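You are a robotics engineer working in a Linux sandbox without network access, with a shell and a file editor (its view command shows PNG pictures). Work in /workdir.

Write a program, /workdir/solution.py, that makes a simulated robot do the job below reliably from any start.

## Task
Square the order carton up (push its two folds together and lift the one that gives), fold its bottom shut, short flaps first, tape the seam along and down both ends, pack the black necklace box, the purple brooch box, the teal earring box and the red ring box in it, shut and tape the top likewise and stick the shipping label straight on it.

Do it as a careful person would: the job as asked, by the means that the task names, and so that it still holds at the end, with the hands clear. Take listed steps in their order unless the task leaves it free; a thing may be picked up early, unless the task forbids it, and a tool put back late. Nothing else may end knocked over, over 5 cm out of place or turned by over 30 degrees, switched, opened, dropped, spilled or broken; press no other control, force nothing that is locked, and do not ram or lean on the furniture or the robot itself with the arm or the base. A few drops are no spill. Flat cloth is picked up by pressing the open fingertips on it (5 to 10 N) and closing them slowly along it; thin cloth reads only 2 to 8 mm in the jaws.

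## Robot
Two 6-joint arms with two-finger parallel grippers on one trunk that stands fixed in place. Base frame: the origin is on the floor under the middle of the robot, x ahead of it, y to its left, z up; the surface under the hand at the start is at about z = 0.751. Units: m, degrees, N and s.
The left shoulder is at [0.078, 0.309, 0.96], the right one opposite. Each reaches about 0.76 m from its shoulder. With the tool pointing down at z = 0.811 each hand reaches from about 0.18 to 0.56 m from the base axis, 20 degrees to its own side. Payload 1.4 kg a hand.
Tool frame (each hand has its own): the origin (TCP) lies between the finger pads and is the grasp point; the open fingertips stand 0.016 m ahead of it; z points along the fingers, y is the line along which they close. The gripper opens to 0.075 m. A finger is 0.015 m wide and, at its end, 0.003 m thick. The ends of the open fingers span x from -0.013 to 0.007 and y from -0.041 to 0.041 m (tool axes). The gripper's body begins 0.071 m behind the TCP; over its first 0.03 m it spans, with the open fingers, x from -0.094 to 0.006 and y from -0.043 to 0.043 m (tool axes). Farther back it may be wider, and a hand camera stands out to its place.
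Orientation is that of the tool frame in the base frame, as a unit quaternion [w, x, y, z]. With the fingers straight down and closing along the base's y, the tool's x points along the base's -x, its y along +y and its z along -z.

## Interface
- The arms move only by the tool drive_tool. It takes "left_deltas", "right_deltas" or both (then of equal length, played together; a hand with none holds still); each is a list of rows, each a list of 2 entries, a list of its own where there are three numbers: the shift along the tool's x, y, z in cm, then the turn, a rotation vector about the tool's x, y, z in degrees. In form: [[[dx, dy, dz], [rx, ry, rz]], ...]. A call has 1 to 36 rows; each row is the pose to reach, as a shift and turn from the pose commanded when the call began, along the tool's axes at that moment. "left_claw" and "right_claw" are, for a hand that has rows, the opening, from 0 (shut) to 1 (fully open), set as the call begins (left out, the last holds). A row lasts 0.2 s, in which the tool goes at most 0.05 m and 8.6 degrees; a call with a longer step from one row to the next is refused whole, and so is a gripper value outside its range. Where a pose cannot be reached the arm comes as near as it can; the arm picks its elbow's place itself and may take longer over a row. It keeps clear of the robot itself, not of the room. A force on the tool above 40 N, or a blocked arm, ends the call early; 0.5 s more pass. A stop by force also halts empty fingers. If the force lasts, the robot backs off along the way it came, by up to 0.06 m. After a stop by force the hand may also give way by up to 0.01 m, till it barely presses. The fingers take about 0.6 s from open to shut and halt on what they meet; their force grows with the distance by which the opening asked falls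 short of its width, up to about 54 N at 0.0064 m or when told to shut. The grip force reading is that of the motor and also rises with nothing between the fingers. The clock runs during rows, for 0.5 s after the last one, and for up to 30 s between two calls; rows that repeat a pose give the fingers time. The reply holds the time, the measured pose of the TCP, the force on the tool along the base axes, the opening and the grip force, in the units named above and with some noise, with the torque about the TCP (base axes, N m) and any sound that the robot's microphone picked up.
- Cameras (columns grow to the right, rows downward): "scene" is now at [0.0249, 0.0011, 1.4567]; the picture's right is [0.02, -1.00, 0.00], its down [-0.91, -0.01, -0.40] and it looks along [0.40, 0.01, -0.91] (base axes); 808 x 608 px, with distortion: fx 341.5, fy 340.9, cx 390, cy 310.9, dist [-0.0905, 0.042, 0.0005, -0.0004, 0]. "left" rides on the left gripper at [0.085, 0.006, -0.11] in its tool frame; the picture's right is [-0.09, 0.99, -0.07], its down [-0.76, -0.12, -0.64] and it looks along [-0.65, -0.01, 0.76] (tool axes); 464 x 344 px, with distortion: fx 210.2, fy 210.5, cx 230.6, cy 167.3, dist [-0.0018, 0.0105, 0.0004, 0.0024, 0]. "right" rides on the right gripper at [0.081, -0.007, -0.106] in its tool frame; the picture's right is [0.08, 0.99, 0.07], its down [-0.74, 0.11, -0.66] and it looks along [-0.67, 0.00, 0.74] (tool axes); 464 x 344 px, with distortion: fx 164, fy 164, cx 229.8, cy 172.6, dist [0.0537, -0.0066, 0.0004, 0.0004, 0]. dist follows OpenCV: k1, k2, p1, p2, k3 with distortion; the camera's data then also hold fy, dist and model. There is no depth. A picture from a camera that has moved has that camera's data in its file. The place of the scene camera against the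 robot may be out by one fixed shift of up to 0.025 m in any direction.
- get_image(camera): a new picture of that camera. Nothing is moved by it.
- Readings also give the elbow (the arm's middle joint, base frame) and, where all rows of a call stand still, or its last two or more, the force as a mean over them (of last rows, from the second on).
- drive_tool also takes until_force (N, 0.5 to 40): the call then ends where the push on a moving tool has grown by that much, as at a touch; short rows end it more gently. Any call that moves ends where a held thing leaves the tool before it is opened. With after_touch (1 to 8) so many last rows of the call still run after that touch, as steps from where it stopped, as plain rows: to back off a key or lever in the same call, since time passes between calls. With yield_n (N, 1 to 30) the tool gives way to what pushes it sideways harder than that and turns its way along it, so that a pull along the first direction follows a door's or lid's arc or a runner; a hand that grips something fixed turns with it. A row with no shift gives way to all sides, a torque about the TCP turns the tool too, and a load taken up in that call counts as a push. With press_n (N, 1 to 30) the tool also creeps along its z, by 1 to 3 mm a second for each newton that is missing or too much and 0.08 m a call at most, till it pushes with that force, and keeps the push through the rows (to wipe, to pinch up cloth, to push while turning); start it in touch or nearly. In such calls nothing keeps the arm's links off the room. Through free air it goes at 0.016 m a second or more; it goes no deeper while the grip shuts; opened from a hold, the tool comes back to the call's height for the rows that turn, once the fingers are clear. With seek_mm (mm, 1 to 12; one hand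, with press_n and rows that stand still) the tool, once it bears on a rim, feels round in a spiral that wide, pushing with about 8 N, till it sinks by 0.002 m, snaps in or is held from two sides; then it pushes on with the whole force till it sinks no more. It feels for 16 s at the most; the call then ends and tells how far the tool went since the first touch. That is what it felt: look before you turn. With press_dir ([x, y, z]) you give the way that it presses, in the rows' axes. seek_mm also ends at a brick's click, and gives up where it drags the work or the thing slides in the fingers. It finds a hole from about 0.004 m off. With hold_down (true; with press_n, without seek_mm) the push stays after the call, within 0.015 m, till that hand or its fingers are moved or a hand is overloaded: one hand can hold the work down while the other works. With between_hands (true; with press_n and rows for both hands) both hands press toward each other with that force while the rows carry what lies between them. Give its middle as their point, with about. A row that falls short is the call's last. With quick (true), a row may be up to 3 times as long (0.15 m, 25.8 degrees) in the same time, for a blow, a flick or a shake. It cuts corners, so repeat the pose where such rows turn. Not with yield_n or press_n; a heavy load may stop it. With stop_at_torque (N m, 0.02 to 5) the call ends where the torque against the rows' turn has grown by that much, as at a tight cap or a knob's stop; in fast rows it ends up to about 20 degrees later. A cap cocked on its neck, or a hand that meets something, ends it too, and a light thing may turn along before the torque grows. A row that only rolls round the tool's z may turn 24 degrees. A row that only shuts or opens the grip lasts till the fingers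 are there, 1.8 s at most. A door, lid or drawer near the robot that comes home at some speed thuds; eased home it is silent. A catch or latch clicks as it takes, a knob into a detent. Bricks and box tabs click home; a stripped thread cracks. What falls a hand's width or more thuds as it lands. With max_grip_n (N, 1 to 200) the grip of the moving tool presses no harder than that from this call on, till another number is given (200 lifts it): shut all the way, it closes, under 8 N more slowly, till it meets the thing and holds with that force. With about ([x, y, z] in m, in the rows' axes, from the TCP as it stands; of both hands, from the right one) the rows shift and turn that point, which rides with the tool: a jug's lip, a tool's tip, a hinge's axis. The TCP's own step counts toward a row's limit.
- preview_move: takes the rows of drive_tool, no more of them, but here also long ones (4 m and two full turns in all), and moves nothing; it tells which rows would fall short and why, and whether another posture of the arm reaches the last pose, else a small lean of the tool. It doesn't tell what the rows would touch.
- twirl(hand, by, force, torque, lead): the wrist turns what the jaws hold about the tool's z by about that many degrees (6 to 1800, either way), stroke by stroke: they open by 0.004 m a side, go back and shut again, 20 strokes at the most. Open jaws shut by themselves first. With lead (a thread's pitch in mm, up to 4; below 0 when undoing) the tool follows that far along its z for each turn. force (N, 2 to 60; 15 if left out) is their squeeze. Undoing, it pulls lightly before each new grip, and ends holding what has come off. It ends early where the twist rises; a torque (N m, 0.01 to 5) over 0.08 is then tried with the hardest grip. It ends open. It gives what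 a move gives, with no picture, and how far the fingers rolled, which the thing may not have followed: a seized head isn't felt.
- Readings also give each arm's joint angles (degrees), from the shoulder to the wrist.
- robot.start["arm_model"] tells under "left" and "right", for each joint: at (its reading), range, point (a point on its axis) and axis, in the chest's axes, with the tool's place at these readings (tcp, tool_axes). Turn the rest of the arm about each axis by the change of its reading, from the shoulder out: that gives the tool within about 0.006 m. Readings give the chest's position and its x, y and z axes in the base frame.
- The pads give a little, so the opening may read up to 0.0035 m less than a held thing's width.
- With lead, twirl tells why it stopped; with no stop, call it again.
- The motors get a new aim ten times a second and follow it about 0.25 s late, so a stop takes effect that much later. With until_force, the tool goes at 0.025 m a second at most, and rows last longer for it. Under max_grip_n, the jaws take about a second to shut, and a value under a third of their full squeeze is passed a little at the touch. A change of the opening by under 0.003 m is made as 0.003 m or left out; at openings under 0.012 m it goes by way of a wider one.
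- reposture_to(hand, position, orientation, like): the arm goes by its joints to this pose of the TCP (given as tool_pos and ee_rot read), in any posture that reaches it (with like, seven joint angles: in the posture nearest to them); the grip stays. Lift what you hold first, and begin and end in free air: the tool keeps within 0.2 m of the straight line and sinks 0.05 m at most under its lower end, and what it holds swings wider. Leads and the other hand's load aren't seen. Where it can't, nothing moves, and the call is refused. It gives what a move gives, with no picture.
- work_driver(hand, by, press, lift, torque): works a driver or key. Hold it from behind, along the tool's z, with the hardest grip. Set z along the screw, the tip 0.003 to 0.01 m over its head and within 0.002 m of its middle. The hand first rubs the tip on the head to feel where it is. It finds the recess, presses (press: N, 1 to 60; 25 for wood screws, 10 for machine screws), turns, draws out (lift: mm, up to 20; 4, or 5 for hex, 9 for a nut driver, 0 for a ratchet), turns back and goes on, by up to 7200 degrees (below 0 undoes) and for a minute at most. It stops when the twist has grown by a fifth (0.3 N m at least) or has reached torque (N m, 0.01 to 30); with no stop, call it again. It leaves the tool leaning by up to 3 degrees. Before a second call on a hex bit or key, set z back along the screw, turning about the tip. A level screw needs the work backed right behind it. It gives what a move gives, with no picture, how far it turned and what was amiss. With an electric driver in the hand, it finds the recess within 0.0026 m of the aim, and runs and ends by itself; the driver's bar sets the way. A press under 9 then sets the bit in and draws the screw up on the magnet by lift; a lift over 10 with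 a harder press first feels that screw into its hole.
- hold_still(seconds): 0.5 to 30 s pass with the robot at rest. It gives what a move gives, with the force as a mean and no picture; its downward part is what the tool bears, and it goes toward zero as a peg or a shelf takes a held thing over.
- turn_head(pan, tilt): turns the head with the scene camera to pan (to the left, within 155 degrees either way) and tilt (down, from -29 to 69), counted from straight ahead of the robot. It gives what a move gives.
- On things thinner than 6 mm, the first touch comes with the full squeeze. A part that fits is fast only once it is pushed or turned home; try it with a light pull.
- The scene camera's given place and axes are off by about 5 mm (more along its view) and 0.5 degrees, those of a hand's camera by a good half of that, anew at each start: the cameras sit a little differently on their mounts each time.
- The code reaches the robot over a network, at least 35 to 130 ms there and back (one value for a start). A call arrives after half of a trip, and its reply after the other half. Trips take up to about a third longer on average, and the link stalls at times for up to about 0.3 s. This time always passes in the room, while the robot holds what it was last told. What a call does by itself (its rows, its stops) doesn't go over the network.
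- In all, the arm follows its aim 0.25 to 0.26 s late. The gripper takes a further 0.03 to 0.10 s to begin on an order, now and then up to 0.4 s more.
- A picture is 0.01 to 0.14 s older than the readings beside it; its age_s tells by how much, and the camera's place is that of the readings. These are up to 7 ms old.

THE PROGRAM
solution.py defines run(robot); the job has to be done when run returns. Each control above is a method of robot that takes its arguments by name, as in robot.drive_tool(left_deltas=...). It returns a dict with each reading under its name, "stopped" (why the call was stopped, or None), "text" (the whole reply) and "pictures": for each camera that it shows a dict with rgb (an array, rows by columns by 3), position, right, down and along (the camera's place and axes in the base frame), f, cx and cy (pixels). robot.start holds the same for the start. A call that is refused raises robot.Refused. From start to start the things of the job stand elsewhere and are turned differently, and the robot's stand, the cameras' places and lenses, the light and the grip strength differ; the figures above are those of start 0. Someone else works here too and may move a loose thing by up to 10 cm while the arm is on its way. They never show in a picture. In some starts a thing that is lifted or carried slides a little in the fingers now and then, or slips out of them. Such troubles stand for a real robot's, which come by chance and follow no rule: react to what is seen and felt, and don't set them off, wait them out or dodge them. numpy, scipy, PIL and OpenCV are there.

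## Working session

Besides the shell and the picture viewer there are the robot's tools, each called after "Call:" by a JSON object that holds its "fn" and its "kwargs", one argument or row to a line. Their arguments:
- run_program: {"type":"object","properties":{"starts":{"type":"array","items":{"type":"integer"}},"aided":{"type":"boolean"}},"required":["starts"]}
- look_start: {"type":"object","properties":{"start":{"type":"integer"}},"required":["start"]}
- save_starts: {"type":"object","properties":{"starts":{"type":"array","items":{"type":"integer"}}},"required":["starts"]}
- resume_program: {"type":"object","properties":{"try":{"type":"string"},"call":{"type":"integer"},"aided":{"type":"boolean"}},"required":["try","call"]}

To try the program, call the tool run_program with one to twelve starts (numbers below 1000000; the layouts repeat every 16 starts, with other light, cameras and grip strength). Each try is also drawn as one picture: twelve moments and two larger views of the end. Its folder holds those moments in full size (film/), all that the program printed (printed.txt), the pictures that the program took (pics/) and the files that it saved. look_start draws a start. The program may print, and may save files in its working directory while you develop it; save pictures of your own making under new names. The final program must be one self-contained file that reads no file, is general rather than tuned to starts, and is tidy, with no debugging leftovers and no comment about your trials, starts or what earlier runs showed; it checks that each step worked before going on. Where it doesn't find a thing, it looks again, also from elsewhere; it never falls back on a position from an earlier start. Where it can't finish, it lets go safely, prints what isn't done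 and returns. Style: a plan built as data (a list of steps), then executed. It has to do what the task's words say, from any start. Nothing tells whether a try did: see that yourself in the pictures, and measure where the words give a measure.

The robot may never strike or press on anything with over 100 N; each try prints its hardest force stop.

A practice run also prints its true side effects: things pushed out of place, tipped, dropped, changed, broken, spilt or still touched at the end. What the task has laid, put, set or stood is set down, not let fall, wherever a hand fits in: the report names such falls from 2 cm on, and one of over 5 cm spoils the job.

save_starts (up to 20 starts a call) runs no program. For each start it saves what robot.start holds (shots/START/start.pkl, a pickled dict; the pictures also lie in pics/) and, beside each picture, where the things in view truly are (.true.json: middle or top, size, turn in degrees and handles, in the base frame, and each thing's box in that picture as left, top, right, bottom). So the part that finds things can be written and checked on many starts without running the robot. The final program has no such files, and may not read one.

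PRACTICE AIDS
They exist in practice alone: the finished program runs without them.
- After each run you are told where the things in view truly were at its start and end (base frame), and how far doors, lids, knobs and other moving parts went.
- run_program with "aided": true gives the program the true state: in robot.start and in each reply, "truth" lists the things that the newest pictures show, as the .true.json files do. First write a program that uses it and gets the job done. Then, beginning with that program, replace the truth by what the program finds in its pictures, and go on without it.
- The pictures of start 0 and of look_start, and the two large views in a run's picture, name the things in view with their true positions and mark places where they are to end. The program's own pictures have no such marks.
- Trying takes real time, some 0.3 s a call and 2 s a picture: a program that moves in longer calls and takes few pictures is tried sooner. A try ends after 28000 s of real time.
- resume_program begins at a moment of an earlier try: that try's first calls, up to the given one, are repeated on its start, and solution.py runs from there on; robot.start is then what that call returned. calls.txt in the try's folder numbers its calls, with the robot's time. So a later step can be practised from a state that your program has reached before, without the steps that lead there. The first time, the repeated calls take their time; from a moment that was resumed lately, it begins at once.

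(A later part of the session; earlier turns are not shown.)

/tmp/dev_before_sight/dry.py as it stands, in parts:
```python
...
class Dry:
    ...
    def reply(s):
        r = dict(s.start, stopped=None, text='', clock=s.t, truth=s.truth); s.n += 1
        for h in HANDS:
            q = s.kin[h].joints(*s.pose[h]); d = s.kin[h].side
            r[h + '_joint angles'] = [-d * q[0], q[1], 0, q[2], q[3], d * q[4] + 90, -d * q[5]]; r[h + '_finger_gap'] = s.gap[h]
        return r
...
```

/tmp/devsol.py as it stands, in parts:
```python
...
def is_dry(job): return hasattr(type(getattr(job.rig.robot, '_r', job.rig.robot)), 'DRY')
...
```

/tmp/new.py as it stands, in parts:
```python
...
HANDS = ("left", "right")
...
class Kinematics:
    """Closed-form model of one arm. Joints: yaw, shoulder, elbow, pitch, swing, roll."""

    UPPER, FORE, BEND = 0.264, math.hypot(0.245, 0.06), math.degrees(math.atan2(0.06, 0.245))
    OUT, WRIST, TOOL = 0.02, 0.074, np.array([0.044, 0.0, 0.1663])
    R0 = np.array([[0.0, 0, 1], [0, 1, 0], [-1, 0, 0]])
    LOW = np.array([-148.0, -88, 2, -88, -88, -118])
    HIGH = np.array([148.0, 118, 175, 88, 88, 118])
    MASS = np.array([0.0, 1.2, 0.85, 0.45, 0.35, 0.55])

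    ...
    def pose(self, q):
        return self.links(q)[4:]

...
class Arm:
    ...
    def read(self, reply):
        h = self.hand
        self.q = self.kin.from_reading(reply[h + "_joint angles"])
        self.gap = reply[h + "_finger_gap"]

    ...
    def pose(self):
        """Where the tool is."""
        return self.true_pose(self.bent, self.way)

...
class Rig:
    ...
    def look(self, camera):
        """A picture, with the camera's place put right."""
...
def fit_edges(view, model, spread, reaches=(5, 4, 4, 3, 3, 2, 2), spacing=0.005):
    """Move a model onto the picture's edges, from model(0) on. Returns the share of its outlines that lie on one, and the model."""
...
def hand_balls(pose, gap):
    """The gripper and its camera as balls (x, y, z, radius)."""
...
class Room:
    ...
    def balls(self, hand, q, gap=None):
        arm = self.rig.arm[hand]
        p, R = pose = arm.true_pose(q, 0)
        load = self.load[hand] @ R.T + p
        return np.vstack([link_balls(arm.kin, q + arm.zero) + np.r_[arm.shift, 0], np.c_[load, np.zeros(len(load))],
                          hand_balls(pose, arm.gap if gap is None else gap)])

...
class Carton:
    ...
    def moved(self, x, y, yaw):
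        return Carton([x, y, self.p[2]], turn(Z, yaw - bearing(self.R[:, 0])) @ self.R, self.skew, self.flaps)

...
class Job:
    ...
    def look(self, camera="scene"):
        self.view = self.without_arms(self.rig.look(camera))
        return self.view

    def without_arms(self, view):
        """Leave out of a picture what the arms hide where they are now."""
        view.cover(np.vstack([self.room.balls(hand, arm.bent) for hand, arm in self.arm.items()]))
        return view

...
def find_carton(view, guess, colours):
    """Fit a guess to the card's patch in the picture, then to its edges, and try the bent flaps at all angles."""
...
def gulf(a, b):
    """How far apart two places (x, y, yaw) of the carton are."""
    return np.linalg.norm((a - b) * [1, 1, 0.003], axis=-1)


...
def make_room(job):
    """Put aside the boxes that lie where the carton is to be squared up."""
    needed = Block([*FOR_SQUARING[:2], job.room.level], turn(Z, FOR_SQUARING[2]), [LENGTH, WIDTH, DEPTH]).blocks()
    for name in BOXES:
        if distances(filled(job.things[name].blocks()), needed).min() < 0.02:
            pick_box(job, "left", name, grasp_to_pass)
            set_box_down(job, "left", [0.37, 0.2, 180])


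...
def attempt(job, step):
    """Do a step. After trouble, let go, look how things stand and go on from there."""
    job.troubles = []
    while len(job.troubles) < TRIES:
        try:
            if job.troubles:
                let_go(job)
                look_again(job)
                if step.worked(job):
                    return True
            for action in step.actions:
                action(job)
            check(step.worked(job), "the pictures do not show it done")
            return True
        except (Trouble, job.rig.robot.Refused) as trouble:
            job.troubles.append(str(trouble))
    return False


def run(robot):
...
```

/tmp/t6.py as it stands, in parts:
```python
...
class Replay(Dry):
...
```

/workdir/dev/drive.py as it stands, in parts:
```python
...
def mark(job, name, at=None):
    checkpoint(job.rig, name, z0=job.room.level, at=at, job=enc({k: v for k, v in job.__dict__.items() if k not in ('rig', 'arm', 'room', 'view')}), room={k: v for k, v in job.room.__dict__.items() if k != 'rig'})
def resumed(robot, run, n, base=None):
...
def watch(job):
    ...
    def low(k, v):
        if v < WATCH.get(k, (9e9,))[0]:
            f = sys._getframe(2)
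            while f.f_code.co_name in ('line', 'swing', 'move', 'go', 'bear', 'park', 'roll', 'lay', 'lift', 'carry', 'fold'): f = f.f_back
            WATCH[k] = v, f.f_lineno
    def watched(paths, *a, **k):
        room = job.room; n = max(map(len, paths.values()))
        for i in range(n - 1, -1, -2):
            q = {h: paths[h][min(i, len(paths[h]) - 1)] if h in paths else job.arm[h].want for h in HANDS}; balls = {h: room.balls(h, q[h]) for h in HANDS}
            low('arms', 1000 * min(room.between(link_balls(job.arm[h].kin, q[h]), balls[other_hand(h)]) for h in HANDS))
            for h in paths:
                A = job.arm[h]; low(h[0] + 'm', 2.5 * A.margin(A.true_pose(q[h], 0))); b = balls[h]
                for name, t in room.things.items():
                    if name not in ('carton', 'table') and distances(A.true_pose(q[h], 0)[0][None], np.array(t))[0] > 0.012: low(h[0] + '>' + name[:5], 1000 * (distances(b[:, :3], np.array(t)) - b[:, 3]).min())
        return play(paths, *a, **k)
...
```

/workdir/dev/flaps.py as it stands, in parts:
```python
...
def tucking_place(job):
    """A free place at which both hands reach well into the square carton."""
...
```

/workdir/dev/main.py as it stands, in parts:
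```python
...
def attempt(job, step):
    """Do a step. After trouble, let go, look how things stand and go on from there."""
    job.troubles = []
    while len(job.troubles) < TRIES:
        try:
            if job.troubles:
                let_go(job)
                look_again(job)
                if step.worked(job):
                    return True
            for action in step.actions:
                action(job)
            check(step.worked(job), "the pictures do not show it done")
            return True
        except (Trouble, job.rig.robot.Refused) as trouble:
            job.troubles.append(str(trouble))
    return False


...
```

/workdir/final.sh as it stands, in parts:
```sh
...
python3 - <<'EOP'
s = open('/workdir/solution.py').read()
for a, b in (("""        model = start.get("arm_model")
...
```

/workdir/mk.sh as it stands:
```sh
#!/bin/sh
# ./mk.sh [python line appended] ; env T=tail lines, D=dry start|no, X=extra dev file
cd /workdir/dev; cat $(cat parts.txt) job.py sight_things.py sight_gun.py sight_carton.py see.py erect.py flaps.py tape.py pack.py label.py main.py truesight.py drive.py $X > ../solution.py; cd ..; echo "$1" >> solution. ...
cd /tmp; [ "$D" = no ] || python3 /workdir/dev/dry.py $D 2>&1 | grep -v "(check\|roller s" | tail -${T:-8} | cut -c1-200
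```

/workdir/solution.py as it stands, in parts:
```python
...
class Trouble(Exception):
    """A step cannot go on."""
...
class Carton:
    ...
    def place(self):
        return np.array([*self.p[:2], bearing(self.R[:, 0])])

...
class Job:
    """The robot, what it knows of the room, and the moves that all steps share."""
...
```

```bash
cd /workdir && sed -i 's/FOR_SQUARING/FOR_TUCKING/' dev/pack.py && python3 - <<'E'
def sub(f,a,b):
    s=open('dev/'+f).read(); assert s.count(a)==1,(f,a,s.count(a)); open('dev/'+f,'w').write(s.replace(a,b))
sub('drive.py',"('rig', 'arm', 'room', 'view')","('rig', 'arm', 'room', 'view', 'carton_view')")
sub('drive.py',"    job.troubles = []\n","    job.troubles = []\n    if not is_dry(job): job.carton_view = job.look()\n")
sub('drive.py',"b = balls[h]\n","b = balls[h]\n                hb = hand_balls(A.kin.pose(q[h]), A.gap); low(h[0] + 'SH', 1000 * (np.linalg.norm(hb[:, :3] - A.kin.base, axis=1) - hb[:, 3]).min() - 80)\n")
E
./final.sh; cp solution.py /tmp/new.py; nproc
sed 's#/workdir/solution.py#/tmp/dA.py#' dev/dry.py > /tmp/dryA.py; sed 's#/workdir/solution.py#/tmp/dB.py#' dev/dry.py > /tmp/dryB.py
D=no ./mk.sh "SHOULDER_RADIUS = -1"; cp solution.py /tmp/dA.py; D=no ./mk.sh ""; cp solution.py /tmp/dB.py; cp dev/final_130.txt solution.py
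cd /tmp; (for n in $(seq 0 15); do echo "A $n"; echo "B $n"; done | OMP_NUM_THREADS=1 timeout 570 xargs -P2 -L1 sh -c 'python3 /tmp/dry$0.py $1 > /tmp/dry$0$1.txt 2>&1'); for n in $(seq 0 15); do for v in A B; do echo "$v$n: $(awk '/^>>/{s=$4; next}/SH|TROUBLE|GIVEN|CRASH|rror/{printf "%s %s; ", s, $0}' /tmp/dry$v$n.txt | tr -s ' ' | cut -c1-330) $(tail -1 /tmp/dry$v$n.txt | cut -c1-30)"; done; done
```

```text
undefined {'FOR_SQUARING'}
unused set() set()
2759 lines; longest 148
2
A0: make_room NameError: name 'FOR_SQUARING' is not defined. Did you mean: 'FOR_TUCKING'?; make_room CRASH NameError("name 'FOR_SQUARING' is not defined") [('make_room', 2692)];  dry ok: 0 calls, 0 s
B0: make_room NameError: name 'FOR_SQUARING' is not defined. Did you mean: 'FOR_TUCKING'?; make_room CRASH NameError("name 'FOR_SQUARING' is not defined") [('make_room', 2692)];  dry ok: 0 calls, 0 s
A1: make_room NameError: name 'FOR_SQUARING' is not defined. Did you mean: 'FOR_TUCKING'?; make_room CRASH NameError("name 'FOR_SQUARING' is not defined") [('make_room', 2692)];  dry ok: 0 calls, 0 s
B1: make_room NameError: name 'FOR_SQUARING' is not defined. Did you mean: 'FOR_TUCKING'?; make_room CRASH NameError("name 'FOR_SQUARING' is not defined") [('make_room', 2692)];  dry ok: 0 calls, 0 s
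A2: make_room NameError: name 'FOR_SQUARING' is not defined. Did you mean: 'FOR_TUCKING'?; make_room CRASH NameError("name 'FOR_SQUARING' is not defined") [('make_room', 2692)];  dry ok: 0 calls, 0 s
B2: make_room NameError: name 'FOR_SQUARING' is not defined. Did you mean: 'FOR_TUCKING'?; make_room CRASH NameError("name 'FOR_SQUARING' is not defined") [('make_room', 2692)];  dry ok: 0 calls, 0 s
A3: make_room NameError: name 'FOR_SQUARING' is not defined. Did you mean: 'FOR_TUCKING'?; make_room CRASH NameError("name 'FOR_SQUARING' is not defined") [('make_room', 2692)];  dry ok: 0 calls, 0 s
B3: make_room NameError: name 'FOR_SQUARING' is not defined. Did you mean: 'FOR_TUCKING'?; make_room CRASH NameError("name 'FOR_SQUARING' is not defined") [('make_room', 2692)];  dry ok: 0 calls, 0 s
A4: make_room NameError: name 'FOR_SQUARING' is not defined. Did you mean: 'FOR_TUCKING'?; make_room CRASH NameError("name 'FOR_SQUARING' is not defined") [('make_room', 2692)];  dry ok: 0 calls, 0 s
B4: make_room NameError: name 'FOR_SQUARING' is not defined. Did you mean: 'FOR_TUCKING'?; make_room CRASH NameError("name 'FOR_SQUARING' is not defined") [('make_room', 2692)];  dry ok: 0 calls, 0 s
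A5: make_room NameError: name 'FOR_SQUARING' is not defined. Did you mean: 'FOR_TUCKING'?; make_room CRASH NameError("name 'FOR_SQUARING' is not defined") [('make_room', 2692)];  dry ok: 0 calls, 0 s
B5: make_room NameError: name 'FOR_SQUARING' is not defined. Did you mean: 'FOR_TUCKING'?; make_room CRASH NameError("name 'FOR_SQUARING' is not defined") [('make_room', 2692)];  dry ok: 0 calls, 0 s
A6: make_room NameError: name 'FOR_SQUARING' is not defined. Did you mean: 'FOR_TUCKING'?; make_room CRASH NameError("name 'FOR_SQUARING' is not defined") [('make_room', 2692)];  dry ok: 0 calls, 0 s
B6: make_room NameError: name 'FOR_SQUARING' is not defined. Did you mean: 'FOR_TUCKING'?; make_room CRASH NameError("name 'FOR_SQUARING' is not defined") [('make_room', 2692)];  dry ok: 0 calls, 0 s
A7: make_room NameError: name 'FOR_SQUARING' is not defined. Did you mean: 'FOR_TUCKING'?; make_room CRASH NameError("name 'FOR_SQUARING' is not defined") [('make_room', 2692)];  dry ok: 0 calls, 0 s
B7: make_room NameError: name 'FOR_SQUARING' is not defined. Did you mean: 'FOR_TUCKING'?; make_room CRASH NameError("name 'FOR_SQUARING' is not defined") [('make_room', 2692)];  dry ok: 0 calls, 0 s
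A8: make_room NameError: name 'FOR_SQUARING' is not defined. Did you mean: 'FOR_TUCKING'?; make_room CRASH NameError("name 'FOR_SQUARING' is not defined") [('make_room', 2692)];  dry ok: 0 calls, 0 s
B8: make_room NameError: name 'FOR_SQUARING' is not defined. Did you mean: 'FOR_TUCKING'?; make_room CRASH NameError("name 'FOR_SQUARING' is not defined") [('make_room', 2692)];  dry ok: 0 calls, 0 s
A9: make_room NameError: name 'FOR_SQUARING' is not defined. Did you mean: 'FOR_TUCKING'?; make_room CRASH NameError("name 'FOR_SQUARING' is not defined") [('make_room', 2692)];  dry ok: 0 calls, 0 s
B9: make_room NameError: name 'FOR_SQUARING' is not defined. Did you mean: 'FOR_TUCKING'?; make_room CRASH NameError("name 'FOR_SQUARING' is not defined") [('make_room', 2692)];  dry ok: 0 calls, 0 s
A10: make_room NameError: name 'FOR_SQUARING' is not defined. Did you mean: 'FOR_TUCKING'?; make_room CRASH NameError("name 'FOR_SQUARING' is not defined") [('make_room', 2692)];  dry ok: 0 calls, 0 s
B10: make_room NameError: name 'FOR_SQUARING' is not defined. Did you mean: 'FOR_TUCKING'?; make_room CRASH NameError("name 'FOR_SQUARING' is not defined") [('make_room', 2692)];  dry ok: 0 calls, 0 s
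A11: make_room NameError: name 'FOR_SQUARING' is not defined. Did you mean: 'FOR_TUCKING'?; make_room CRASH NameError("name 'FOR_SQUARING' is not defined") [('make_room', 2692)];  dry ok: 0 calls, 0 s
B11: make_room NameError: name 'FOR_SQUARING' is not defined. Did you mean: 'FOR_TUCKING'?; make_room CRASH NameError("name 'FOR_SQUARING' is not defined") [('make_room', 2692)];  dry ok: 0 calls, 0 s
A12: make_room NameError: name 'FOR_SQUARING' is not defined. Did you mean: 'FOR_TUCKING'?; make_room CRASH NameError("name 'FOR_SQUARING' is not defined") [('make_room', 2692)];  dry ok: 0 calls, 0 s
B12: make_room NameError: name 'FOR_SQUARING' is not defined. Did you mean: 'FOR_TUCKING'?; make_room CRASH NameError("name 'FOR_SQUARING' is not defined") [('make_room', 2692)];  dry ok: 0 calls, 0 s
A13: make_room NameError: name 'FOR_SQUARING' is not defined. Did you mean: 'FOR_TUCKING'?; make_room CRASH NameError("name 'FOR_SQUARING' is not defined") [('make_room', 2692)];  dry ok: 0 calls, 0 s
B13: make_room NameError: name 'FOR_SQUARING' is not defined. Did you mean: 'FOR_TUCKING'?; make_room CRASH NameError("name 'FOR_SQUARING' is not defined") [('make_room', 2692)];  dry ok: 0 calls, 0 s
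A14: make_room NameError: name 'FOR_SQUARING' is not defined. Did you mean: 'FOR_TUCKING'?; make_room CRASH NameError("name 'FOR_SQUARING' is not defined") [('make_room', 2692)];  dry ok: 0 calls, 0 s
B14: make_room NameError: name 'FOR_SQUARING' is not defined. Did you mean: 'FOR_TUCKING'?; make_room CRASH NameError("name 'FOR_SQUARING' is not defined") [('make_room', 2692)];  dry ok: 0 calls, 0 s
A15: make_room NameError: name 'FOR_SQUARING' is not defined. Did you mean: 'FOR_TUCKING'?; make_room CRASH NameError("name 'FOR_SQUARING' is not defined") [('make_room', 2692)];  dry ok: 0 calls, 0 s
B15: make_room NameError: name 'FOR_SQUARING' is not defined. Did you mean: 'FOR_TUCKING'?; make_room CRASH NameError("name 'FOR_SQUARING' is not defined") [('make_room', 2692)];  dry ok: 0 calls, 0 s
```

```bash
cd /workdir && grep -n FOR_SQUARING dev/*.py | cut -c1-120; sed -i 's/FOR_SQUARING/FOR_TUCKING/' dev/label.py dev/pack.py dev/erect.py; ./final.sh | tee /tmp/lint.txt; cp solution.py /tmp/new.py
D=no ./mk.sh "SHOULDER_RADIUS = -1"; cp solution.py /tmp/dA.py; D=no ./mk.sh ""; cp solution.py /tmp/dB.py; cp dev/final_130.txt solution.py
grep -q "undefined set()" /tmp/lint.txt || exit
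cd /tmp; rm -f dry[AB][0-9]*.txt; (for n in $(seq 0 15); do echo "A $n"; echo "B $n"; done | OMP_NUM_THREADS=1 timeout 570 xargs -P2 -L1 sh -c 'python3 /tmp/dry$0.py $1 > /tmp/dry$0$1.txt 2>&1'); for n in $(seq 0 15); do for v in A B; do [ -f /tmp/dry$v$n.txt ] && echo "$v$n: $(awk '/^>>/{s=$4; next}/SH|TROUBLE|GIVEN|CRASH/{printf "%s %s; ", s, $0}' /tmp/dry$v$n.txt | tr -s ' ' | sed 's/WATCH //g' | cut -c1-230) $(tail -1 /tmp/dry$v$n.txt | cut -c8-30)"; done; done
```

```text
dev/pack.py:112:    needed = Block([*FOR_TUCKING[:2], job.room.level], turn(Z, FOR_SQUARING[2]), [LENGTH, WIDTH, DEPTH])
undefined set()
unused set() set()
2759 lines; longest 148
A0:   364 calls, 651 s
B0: turn_carton_over rSH1@2076;   364 calls, 651 s
A1:   346 calls, 621 s
B1:   346 calls, 622 s
A2:   381 calls, 686 s
B2:   381 calls, 686 s
A3:   356 calls, 627 s
B3:   356 calls, 627 s
A4: turn_carton_over rSH1@2076;   359 calls, 646 s
B4:   359 calls, 646 s
A5: turn_carton_over rSH5@2076;   369 calls, 656 s
B5: turn_carton_over rSH-0@2076;   369 calls, 656 s
A6:   348 calls, 618 s
B6:   348 calls, 618 s
A7:   348 calls, 620 s
B7:   348 calls, 620 s
A8:  opening_place [0.402 -0
B8:  opening_plan [0.021 30 
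```

```bash
cd /workdir && grep -l "carton has been moved" runs/*/*.txt 2>/dev/null | head -20; cp /tmp/new.py /tmp/old.py; cat > /tmp/t9.py <<'E'
import sys; sys.path.insert(0,'/tmp')
from t6 import *
import t6; M=t6.M
class R2(Replay):
    def get_image(s,camera):
        s.last=s.files[0].split('/')[-1]
        if s.last>END: raise SystemExit
        return Replay.get_image(s,camera)
    def reposture_to(s,**k): return s.reply()
    def drive_tool(s,**k):
        r=Replay.drive_tool(s,**k)
        for h in HANDS:
            b=hand_balls(s.pose[h],s.gap[h]); d=(np.linalg.norm(b[:,:3]-s.kin[h].base,axis=1)-b[:,3]).min()
            if d<0.09: print('  shoulder',h,round(d,3),s.last)
        return r
robot=R2(sys.argv[1]); END=sys.argv[2]; robot.last=''
cu=M.check_unmoved; prev=[]
def terms(job,guess,earlier):
    there,c=M.find_carton(job.view,guess,job.tints)
    here,before=(M.fit_edges(v,m.shifted,[0.002, 0.002, 1, 1] + [0.5] * 4, (2, 2))[0] for v,m in ((job.view,guess),(job.without_arms(earlier),c)))
    g=M.gulf(c.place,guess.place)
    return there,here,before,g,not(g<0.01 or there<here+0.06),not(g<0.01 or there<max(here,before)+0.06)
def cu2(job):
    try: cu(job)
    finally:
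        t=terms(job,job.carton,job.carton_view); s=''
        if prev and prev[-1] is not job.carton_view:
            r=[terms(job,job.carton.moved(*job.carton.place+[d*math.cos(a),d*math.sin(a),0]),prev[-1]) for d in (0.04,0.08) for a in (0,1.57,3.14,4.71)]
            s='moves caught old %d new %d of 8'%(sum(x[4] for x in r),sum(x[5] for x in r))
        print(robot.last,'there %.2f here %.2f before %.2f gulf %.3f old %d new %d'%t,s,flush=True); prev.append(job.carton_view)
M.check_unmoved=cu2
ck=M.check
def soft(ok,why):
    if not ok and 'moved' in why: ck(ok,why)
M.check=soft
M.run(robot)
E
export OMP_NUM_THREADS=1; (timeout 500 python3 /tmp/t9.py runs/132_start5095 093 > /tmp/o1 2>&1 &  timeout 500 python3 /tmp/t9.py runs/132_start5010 140 > /tmp/o2 2>&1; wait); tail -8 /tmp/o1 /tmp/o2 2>/dev/null || (tail -n 8 /tmp/o1; tail -n 8 /tmp/o2);  timeout 300 python3 /tmp/t9.py runs/132_start5026 175 2>&1 | tail -n 12
```

```text
runs/079_start49/log.txt
runs/079_start49/printed.txt
runs/088_start63/log.txt
runs/088_start63/printed.txt
runs/132_start5095/printed.txt
057_scene.png there 0.56 here 0.56 before 0.56 gulf 0.001 old 0 new 0 
078_scene.png there 0.55 here 0.56 before 0.53 gulf 0.000 old 0 new 0 moves caught old 8 new 8 of 8
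092_scene.png there 0.34 here 0.00 before 0.32 gulf 0.083 old 1 new 0 moves caught old 3 new 0 of 8
083_scene.png there 0.59 here 0.59 before 0.59 gulf 0.000 old 0 new 0 
091_scene.png there 0.55 here 0.55 before 0.55 gulf 0.000 old 0 new 0 moves caught old 8 new 8 of 8
100_scene.png there 0.58 here 0.58 before 0.58 gulf 0.001 old 0 new 0 moves caught old 8 new 8 of 8
119_scene.png there 0.51 here 0.51 before 0.48 gulf 0.002 old 0 new 0 moves caught old 8 new 8 of 8
132_scene.png there 0.73 here 0.72 before 0.72 gulf 0.005 old 0 new 0 moves caught old 8 new 8 of 8
083_scene.png there 0.52 here 0.56 before 0.49 gulf 0.003 old 0 new 0 
091_scene.png there 0.55 here 0.55 before 0.55 gulf 0.000 old 0 new 0 moves caught old 8 new 8 of 8
099_scene.png there 0.71 here 0.71 before 0.71 gulf 0.000 old 0 new 0 moves caught old 8 new 8 of 8
106_scene.png there 0.73 here 0.73 before 0.73 gulf 0.000 old 0 new 0 moves caught old 8 new 8 of 8
115_scene.png there 0.61 here 0.60 before 0.60 gulf 0.000 old 0 new 0 moves caught old 8 new 8 of 8
133_scene.png there 0.57 here 0.57 before 0.55 gulf 0.001 old 0 new 0 moves caught old 8 new 8 of 8
146_scene.png there 0.55 here 0.56 before 0.60 gulf 0.001 old 0 new 0 moves caught old 8 new 8 of 8
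159_scene.png there 0.64 here 0.64 before 0.65 gulf 0.001 old 0 new 0 moves caught old 8 new 8 of 8
172_scene.png there 0.60 here 0.60 before 0.60 gulf 0.001 old 0 new 0 moves caught old 8 new 8 of 8
```

```bash
cd /workdir && ./final.sh && cp solution.py dev/final_138.txt && cat >> solution.py <<'E'


import sys as _sys
_state = {"shear": 0, "tuck": 0}
_move, _fold, _let_go, _place, _see = Job.move, fold_short_flaps, let_go, place_carton, see_carton


def _mv(self, goals, **options):
    _move(self, goals, **options)
    if _sys._getframe(1).f_code.co_name == "square_carton" and isinstance(goals, list) and len(goals) == 14 and not _state["shear"]:
        _state["shear"] = 1
        raise Trouble("injected")


def fold_short_flaps(job, usual):
    _state["tuck"] += 1
    print("tuck at", job.carton.place.round(3), "goal", tucking_place(job).round(3))
    _fold(job, {h: (s, 128, x) for h, (s, _, x) in usual.items()} if _state["tuck"] == 1 else usual)
    print("  flaps", job.carton.flaps[0].round(), "skew", round(job.carton.skew))


def let_go(job):
    print("TROUBLE", job.troubles[-1], round(job.rig.reply["clock"]))
    _let_go(job)


def place_carton(job, places):
    before = job.carton.place.round(3)
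    _place(job, places)
    print("placed", before, "->", job.carton.place.round(3), job.carton.flaps[0].round(), round(job.carton.skew))


Job.move = _mv
PLAN = PLAN[:3]
E
```

```text
undefined set()
unused set() set()
2759 lines; longest 148
```

Call:
{"fn": "run_program", "kwargs": {
  "starts": [5010,5095,4034],
  "aided": true
}}

```text
start 5010: the program ran to its end; ended at 604 s after 331 calls; force stops 0; side effects: none; picture: runs/138_start5010/film.png
truly, at the start (base frame, m): order carton middle [0.402, -0.263, 0.756], turned -14.0 degrees; black necklace box middle [0.342, 0.07, 0.769], turned -110.0 degrees; order carton inside top [0.392, -0.304, 0.83], turned -14.0 degrees; purple brooch box middle [0.332, -0.029, 0.771], turned 73.0 degrees; teal earring box middle [0.425, -0.071, 0.77], turned -86.0 degrees; red ring box middle [0.472, 0.055, 0.775], turned -76.0 degrees; shipping label middle [0.575, -0.05, 0.83], turned -101.0 degrees; order carton left bottom flap middle [0.351, -0.333, 0.762], turned to 0.0 degrees (shut 90.0, open 0.0); order carton left wall middle [0.37, -0.255, 0.762], turned to 2.0 degrees (shut 90.0, open 0.0); order carton front bottom flap middle [0.381, -0.345, 0.756], turned to 0.0 degrees (shut 90.0, open 0.0); order carton left top flap middle [0.389, -0.177, 0.762], turned to 0.0 degrees (shut 90.0, open 0.0); order carton front top flap middle [0.422, -0.181, 0.756], turned to 0.0 degrees (shut 90.0, open 0.0); flower brooch middle [0.557, 0.351, 0.76], turned 176.0 degrees; bead bracelet middle [0.583, 0.449, 0.761]; order slip middle [0.557, 0.229, 0.755], turned -62.0 degrees; order carton back bottom flap middle [0.522, -0.379, 0.765], turned to 0.0 degrees (shut 90.0, open 0.0)
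truly, at the end (base frame, m): order carton middle [0.36, -0.245, 0.875], turned -48.0 degrees; black necklace box middle [0.342, 0.07, 0.769], turned -110.0 degrees; order carton inside top [0.414, -0.195, 0.918], turned -48.0 degrees; purple brooch box middle [0.369, 0.203, 0.771], turned 90.0 degrees; teal earring box middle [0.362, 0.29, 0.77], turned -88.0 degrees; red ring box middle [0.472, 0.055, 0.775], turned -76.0 degrees; shipping label middle [0.575, -0.05, 0.83], turned -101.0 degrees; red tape gun middle [0.428, -0.608, 0.784], turned 14.0 degrees; order carton front bottom flap middle [0.387, -0.22, 0.923], turned to 90.3 degrees (shut 90.0, open 0.0); order carton right bottom flap middle [0.464, -0.248, 0.919], turned to 90.2 degrees (shut 90.0, open 0.0); order carton right wall middle [0.488, -0.275, 0.875], turned to 88.2 degrees (shut 90.0, open 0.0); flower brooch middle [0.557, 0.351, 0.76], turned 176.0 degrees; order carton front top flap middle [0.361, -0.244, 0.791], turned to 2.0 degrees (shut 90.0, open 0.0); bead bracelet middle [0.583, 0.449, 0.761]; order carton left bottom flap middle [0.368, -0.146, 0.919], turned to 90.2 degrees (shut 90.0, open 0.0); order carton back bottom flap middle [0.445, -0.173, 0.923], turned to 90.3 degrees (shut 90.0, open 0.0)
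truly, parts that move: order carton left bottom flap turns from 90 (shut) to 0 (open) degrees: 0 at the start, 0 to 165.1 on the way, 90.2 at the end; order carton left wall turns from 90 (shut) to 0 (open) degrees: 2 at the start, 2 to 135 on the way, 88.2 at the end; order carton front bottom flap turns from 90 (shut) to 0 (open) degrees: 0 at the start, -1.9 to 90.4 on the way, 90.3 at the end; order carton left top flap turns from 90 (shut) to 0 (open) degrees: 0 at the start, 0 to 0.4 on the way, 0.1 at the end; order carton front top flap turns from 90 (shut) to 0 (open) degrees: 0 at the start, 0 to 3.3 on the way, 2 at the end; order carton back bottom flap turns from 90 (shut) to 0 (open) degrees: 0 at the start, -7.3 to 90.3 on the way, 90.3 at the end; order carton back top flap turns from 90 (shut) to 0 (open) degrees: 0 at the start, -2 to 1.6 on the way, 0.2 at the end; order carton back wall turns from 90 (shut) to 0 (open) degrees: 178 at the start, 45 to 178 on the way, 91.8 at the end
TROUBLE injected 219
placed [  0.432  -0.261 -93.451] -> [  0.39   -0.155 -98.951] [-1.  0. -0. -0.] 87
tuck at [  0.39   -0.155 -98.951] goal [  0.391  -0.151 -99.151]
  flaps [-1. 66. -1. 72.] skew 88
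TROUBLE a long flap has jammed 323
TROUBLE a long flap has jammed 375
placed [  0.41   -0.197 -43.762] -> [  0.392  -0.149 -98.652] [ 0. 69.  1. 72.] 88
tuck at [  0.392  -0.149 -98.652] goal [  0.391  -0.151 -99.151]
  flaps [-1. 93.  2. 93.] skew 88
The order is packed, taped and labelled.

start 5095: the program ran to its end; ended at 564 s after 305 calls; force stops 0; side effects: none; picture: runs/138_start5095/film.png
truly, at the start (base frame, m): order carton middle [0.462, -0.236, 0.755], turned -105.0 degrees; black necklace box middle [0.317, 0.195, 0.767], turned -85.0 degrees; order carton inside top [0.421, -0.225, 0.829], turned -105.0 degrees; purple brooch box middle [0.315, 0.069, 0.769], turned -83.0 degrees; teal earring box middle [0.455, 0.046, 0.768], turned -87.0 degrees; red ring box middle [0.437, 0.135, 0.773], turned -79.0 degrees; shipping label middle [0.57, 0.08, 0.829], turned -85.0 degrees; order carton left bottom flap middle [0.392, -0.183, 0.761], turned to 0.0 degrees (shut 90.0, open 0.0); order carton front bottom flap middle [0.381, -0.214, 0.755], turned to 0.0 degrees (shut 90.0, open 0.0); order carton left wall middle [0.47, -0.204, 0.761], turned to 2.0 degrees (shut 90.0, open 0.0); order carton back bottom flap middle [0.342, -0.353, 0.763], turned to 0.0 degrees (shut 90.0, open 0.0); order carton back wall middle [0.423, -0.376, 0.763], turned to 178.0 degrees (shut 90.0, open 0.0); order carton left top flap middle [0.548, -0.226, 0.761], turned to 0.0 degrees (shut 90.0, open 0.0); order carton front top flap middle [0.543, -0.258, 0.755], turned to 0.0 degrees (shut 90.0, open 0.0); flower brooch middle [0.506, 0.476, 0.758], turned -175.0 degrees; order carton back top flap middle [0.504, -0.398, 0.763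], turned to 0.0 degrees (shut 90.0, open 0.0)
truly, at the end (base frame, m): order carton middle [0.364, -0.241, 0.874], turned -49.0 degrees; black necklace box middle [0.317, 0.195, 0.767], turned -85.0 degrees; order carton inside top [0.419, -0.192, 0.916], turned -49.0 degrees; purple brooch box middle [0.315, 0.069, 0.769], turned -83.0 degrees; teal earring box middle [0.455, 0.046, 0.768], turned -87.0 degrees; red ring box middle [0.437, 0.135, 0.773], turned -79.0 degrees; shipping label middle [0.57, 0.08, 0.829], turned -85.0 degrees; flower brooch middle [0.506, 0.476, 0.758], turned -175.0 degrees; order carton front bottom flap middle [0.391, -0.217, 0.921], turned to 90.4 degrees (shut 90.0, open 0.0); order slip middle [0.523, 0.356, 0.754], turned -37.0 degrees; order carton right bottom flap middle [0.466, -0.245, 0.917], turned to 90.8 degrees (shut 90.0, open 0.0); bead bracelet middle [0.517, 0.577, 0.759]; order carton right wall middle [0.49, -0.273, 0.874], turned to 89.3 degrees (shut 90.0, open 0.0); order carton front top flap middle [0.364, -0.241, 0.79], turned to 0.7 degrees (shut 90.0, open 0.0); gift box lid middle [0.636, 0.482, 0.78], turned -172.0 degrees; red tape gun middle [0.564, -0.51, 0.782], turned 37.0 degrees
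truly, parts that move: order carton left bottom flap turns from 90 (shut) to 0 (open) degrees: 0 at the start, -1.3 to 164.8 on the way, 90.7 at the end; order carton front bottom flap turns from 90 (shut) to 0 (open) degrees: 0 at the start, -5.3 to 90.4 on the way, 90.4 at the end; order carton left wall turns from 90 (shut) to 0 (open) degrees: 2 at the start, 2 to 135 on the way, 89.3 at the end; order carton back bottom flap turns from 90 (shut) to 0 (open) degrees: 0 at the start, -9 to 90.4 on the way, 90.4 at the end; order carton back wall turns from 90 (shut) to 0 (open) degrees: 178 at the start, 45 to 178 on the way, 90.8 at the end; order carton left top flap turns from 90 (shut) to 0 (open) degrees: 0 at the start, -0.3 to 0 on the way, -0.2 at the end; order carton front top flap turns from 90 (shut) to 0 (open) degrees: 0 at the start, -0.5 to 4.4 on the way, 0.7 at the end; order carton back top flap turns from 90 (shut) to 0 (open) degrees: 0 at the start, -2.7 to 2.1 on the way, 1.6 at the end
TROUBLE injected 138
tuck at [  0.394  -0.147 -93.445] goal [  0.39   -0.139 -97.314]
  flaps [ 0. 72. -2. 69.] skew 87
TROUBLE a long flap has jammed 252
TROUBLE a long flap has jammed 312
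placed [  0.398  -0.244 -19.454] -> [  0.393  -0.137 -97.264] [ 1. 69. -1. 72.] 88
tuck at [  0.393  -0.137 -97.264] goal [  0.39   -0.139 -97.314]
  flaps [ 1. 93. -1. 93.] skew 88
The order is packed, taped and labelled.

start 4034: the program ran to its end; ended at 609 s after 338 calls; force stops 0; side effects: none; picture: runs/138_start4034/film.png
truly, at the start (base frame, m): order carton middle [0.402, -0.263, 0.756], turned -14.0 degrees; black necklace box middle [0.342, 0.07, 0.769], turned -110.0 degrees; order carton inside top [0.392, -0.304, 0.83], turned -14.0 degrees; purple brooch box middle [0.332, -0.028, 0.771], turned 73.0 degrees; teal earring box middle [0.425, -0.071, 0.77], turned -86.0 degrees; red ring box middle [0.472, 0.055, 0.775], turned -76.0 degrees; shipping label middle [0.575, -0.05, 0.83], turned -101.0 degrees; order carton left bottom flap middle [0.351, -0.333, 0.762], turned to 0.0 degrees (shut 90.0, open 0.0); order carton left wall middle [0.37, -0.255, 0.762], turned to 2.0 degrees (shut 90.0, open 0.0); order carton front bottom flap middle [0.382, -0.344, 0.756], turned to 0.0 degrees (shut 90.0, open 0.0); order carton left top flap middle [0.389, -0.176, 0.762], turned to 0.0 degrees (shut 90.0, open 0.0); order carton front top flap middle [0.422, -0.181, 0.756], turned to 0.0 degrees (shut 90.0, open 0.0); flower brooch middle [0.556, 0.351, 0.76], turned 176.0 degrees; bead bracelet middle [0.583, 0.449, 0.761]; order slip middle [0.557, 0.23, 0.755], turned -62.0 degrees; order carton back bottom flap middle [0.522, -0.379, 0.765], turned to 0.0 degrees (shut 90.0, open 0.0)
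truly, at the end (base frame, m): order carton middle [0.36, -0.244, 0.875], turned -48.0 degrees; black necklace box middle [0.342, 0.07, 0.769], turned -110.0 degrees; order carton inside top [0.414, -0.195, 0.918], turned -48.0 degrees; purple brooch box middle [0.369, 0.202, 0.771], turned 90.0 degrees; teal earring box middle [0.368, 0.291, 0.77], turned -88.0 degrees; red ring box middle [0.472, 0.055, 0.775], turned -76.0 degrees; shipping label middle [0.575, -0.05, 0.83], turned -101.0 degrees; red tape gun middle [0.428, -0.606, 0.784], turned 14.0 degrees; order carton front bottom flap middle [0.387, -0.22, 0.923], turned to 90.3 degrees (shut 90.0, open 0.0); order carton right bottom flap middle [0.465, -0.248, 0.919], turned to 90.0 degrees (shut 90.0, open 0.0); order carton right wall middle [0.488, -0.276, 0.875], turned to 87.5 degrees (shut 90.0, open 0.0); flower brooch middle [0.556, 0.351, 0.76], turned 176.0 degrees; order carton front top flap middle [0.36, -0.244, 0.791], turned to 1.4 degrees (shut 90.0, open 0.0); bead bracelet middle [0.583, 0.449, 0.761]; order carton left bottom flap middle [0.368, -0.146, 0.919], turned to 90.1 degrees (shut 90.0, open 0.0); order carton back bottom flap middle [0.446, -0.174, 0.923], turned to 90.3 degrees (shut 90.0, open 0.0)
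truly, parts that move: order carton left bottom flap turns from 90 (shut) to 0 (open) degrees: 0 at the start, -0.1 to 165.6 on the way, 90.1 at the end; order carton left wall turns from 90 (shut) to 0 (open) degrees: 2 at the start, 2 to 135 on the way, 87.5 at the end; order carton front bottom flap turns from 90 (shut) to 0 (open) degrees: 0 at the start, -2.6 to 90.4 on the way, 90.3 at the end; order carton left top flap turns from 90 (shut) to 0 (open) degrees: 0 at the start, 0 to 0.4 on the way, 0 at the end; order carton front top flap turns from 90 (shut) to 0 (open) degrees: 0 at the start, 0 to 4.7 on the way, 1.4 at the end; order carton back bottom flap turns from 90 (shut) to 0 (open) degrees: 0 at the start, -10.7 to 90.3 on the way, 90.3 at the end; order carton back top flap turns from 90 (shut) to 0 (open) degrees: 0 at the start, -2.6 to 1.6 on the way, 0.9 at the end; order carton back wall turns from 90 (shut) to 0 (open) degrees: 178 at the start, 45 to 178 on the way, 92.5 at the end
TROUBLE injected 216
placed [   0.428   -0.291 -103.012] -> [  0.388  -0.15  -99.244] [-2. -0. -0. -0.] 86
tuck at [  0.388  -0.15  -99.244] goal [  0.391  -0.15  -99.155]
  flaps [-1. 66. -1. 63.] skew 87
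TROUBLE a long flap has jammed 331
TROUBLE a long flap has jammed 382
placed [  0.388  -0.238 -29.703] -> [  0.39   -0.149 -98.446] [-1. 69.  0. 66.] 87
tuck at [  0.39   -0.149 -98.446] goal [  0.391  -0.15  -99.155]
  flaps [-1. 96.  0. 90.] skew 90
The order is packed, taped and labelled.
```

```bash
cd /workdir && tail -n +2759 solution.py > dev/inject138.txt; cp dev/final_130.txt solution.py
```

```text
(no output)
```

```bash
cd /workdir && python3 - <<'E'
def sub(f,a,b):
    s=open('dev/'+f).read(); assert s.count(a)==1,(f,a,s.count(a)); open('dev/'+f,'w').write(s.replace(a,b))
sub('main.py','''            job.troubles.append(str(trouble))
''','''            job.troubles.append(str(trouble))
            print(f"Trouble while trying to {step.what}: {trouble}.")
''')
E
./final.sh && cp solution.py dev/final_139.txt; diff dev/final_130.txt solution.py | grep '^>' | cut -c1-160; for s in 6002 6007 6016 6033 6051 6068 6085 6102 6120 6138 6157 6174; do echo -n "$s:$((s%16)) "; ls -d runs/*start$s shots/$s 2>/dev/null; done
```

```text
undefined set()
unused set() set()
2760 lines; longest 148
> TABLE_DEPTH, SHOULDER_RADIUS = 0.478, 0.06
>         kin, balls = self.rig.arm[hand].kin, self.balls(hand, q, gap)
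>         if clear < 0.04 or q[2] > 110:
>             read = hand_balls(kin.pose(q), gap)
>             shoulder = np.linalg.norm(read[:, :3] - kin.base, axis=1) - SHOULDER_RADIUS
>             clear = min(clear, (np.minimum(distances(read[:, :3], np.array(self.things["robot"])), shoulder) - read[:, 3]).min())
> FOR_TUCKING = 0.395, -0.165, -96
>         self.view = self.tints = self.carton = self.carton_view = self.gun_home = self.gun_colours = self.held = self.hold = None
>         self.view = self.without_arms(self.rig.look(camera))
>     def without_arms(self, view):
>         """Leave out of a picture what the arms hide where they are now."""
>         view.cover(np.vstack([self.room.balls(hand, arm.bent) for hand, arm in self.arm.items()]))
>         return view
> 
> MOVED = "the carton has been moved"
>     note_carton(job, see(job, "carton", find, 0.42, job.carton.p))
>     """With the hands near it, the carton should still be where it was. A match that the earlier picture has as well does not count."""
>     here, before = (fit_edges(view, c.shifted, [0.002, 0.002, 1, 1] + [0.5] * 4, (2, 2))[0]
>                     for view, c in ((job.view, job.carton), (job.without_arms(job.carton_view), carton)))
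>     check(gulf(carton.place, job.carton.place) < 0.01 or there < max(here, before) + 0.06 * (1 + job.troubles.count(MOVED)), MOVED)
> 
> 
> def note_carton(job, carton):
>     job.carton_view = job.view
>     job.expect(job.note("carton", carton))
>     note_carton(job, see(job, "flat carton", lambda view: find_flat_carton(view, room.level), 0.42, WORK - 0.2 * Y))
>     room, far, blocks, goal = job.room, SHEARED, job.room.blocks(["carton"]), tucking_place(job)
> JAMMED = "a long flap has jammed"
>     if c.flaps[0, 2] > 20:
> def tucking_place(job):
>     """A free place at which both hands reach well into the square carton."""
>     def awkward(place):
>         square = job.carton.sheared(90).moved(*place)
>         return 4 * job.crowding(square, want=0.022) + sum(job.room.squeeze(short_fingers(square, TUCKING, a), 0, blocks) for a in (0, 145))
> 
>     blocks = job.room.blocks(["carton"])
>     return tune(awkward, FOR_TUCKING, [0.015, 0.025, 8], 6, 20)[0]
> 
> 
> def tuck_short_flaps(job):
>     """Fold the bottom's short flaps in if they stand up, or if the long ones have jammed on them twice."""
>     c, jams = job.carton, job.troubles.count(JAMMED)
>     if c.flaps[0, 2] <= 20 and (c.flaps[0, 1::2].min() <= TUCKING["left"][1] - 100 or (jams % 2 == 0 and JAMMED in job.troubles[-1:])):
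>         goal = tucking_place(job)
>         if gulf(c.place, goal) > 0.04:
>             place_carton(job, [goal])
>         fold_short_flaps(job, TUCKING)
> 
> 
>         check(apart(job.arm[hand].pose, job.arm[hand].aim)[0] < 0.018, JAMMED)
>     needed = Block([*FOR_TUCKING[:2], job.room.level], turn(Z, FOR_TUCKING[2]), [LENGTH, WIDTH, DEPTH]).blocks()
>     Step("shut and tape its bottom", [tuck_short_flaps, partial(place_carton, places=FOR_THE_BOTTOM), *TAPING], is_taped),
>             print(f"Trouble while trying to {step.what}: {trouble}.")
6002:2 6007:7 6016:0 6033:1 6051:3 6068:4 6085:5 6102:6 6120:8 6138:10 6157:13 6174:14 
```

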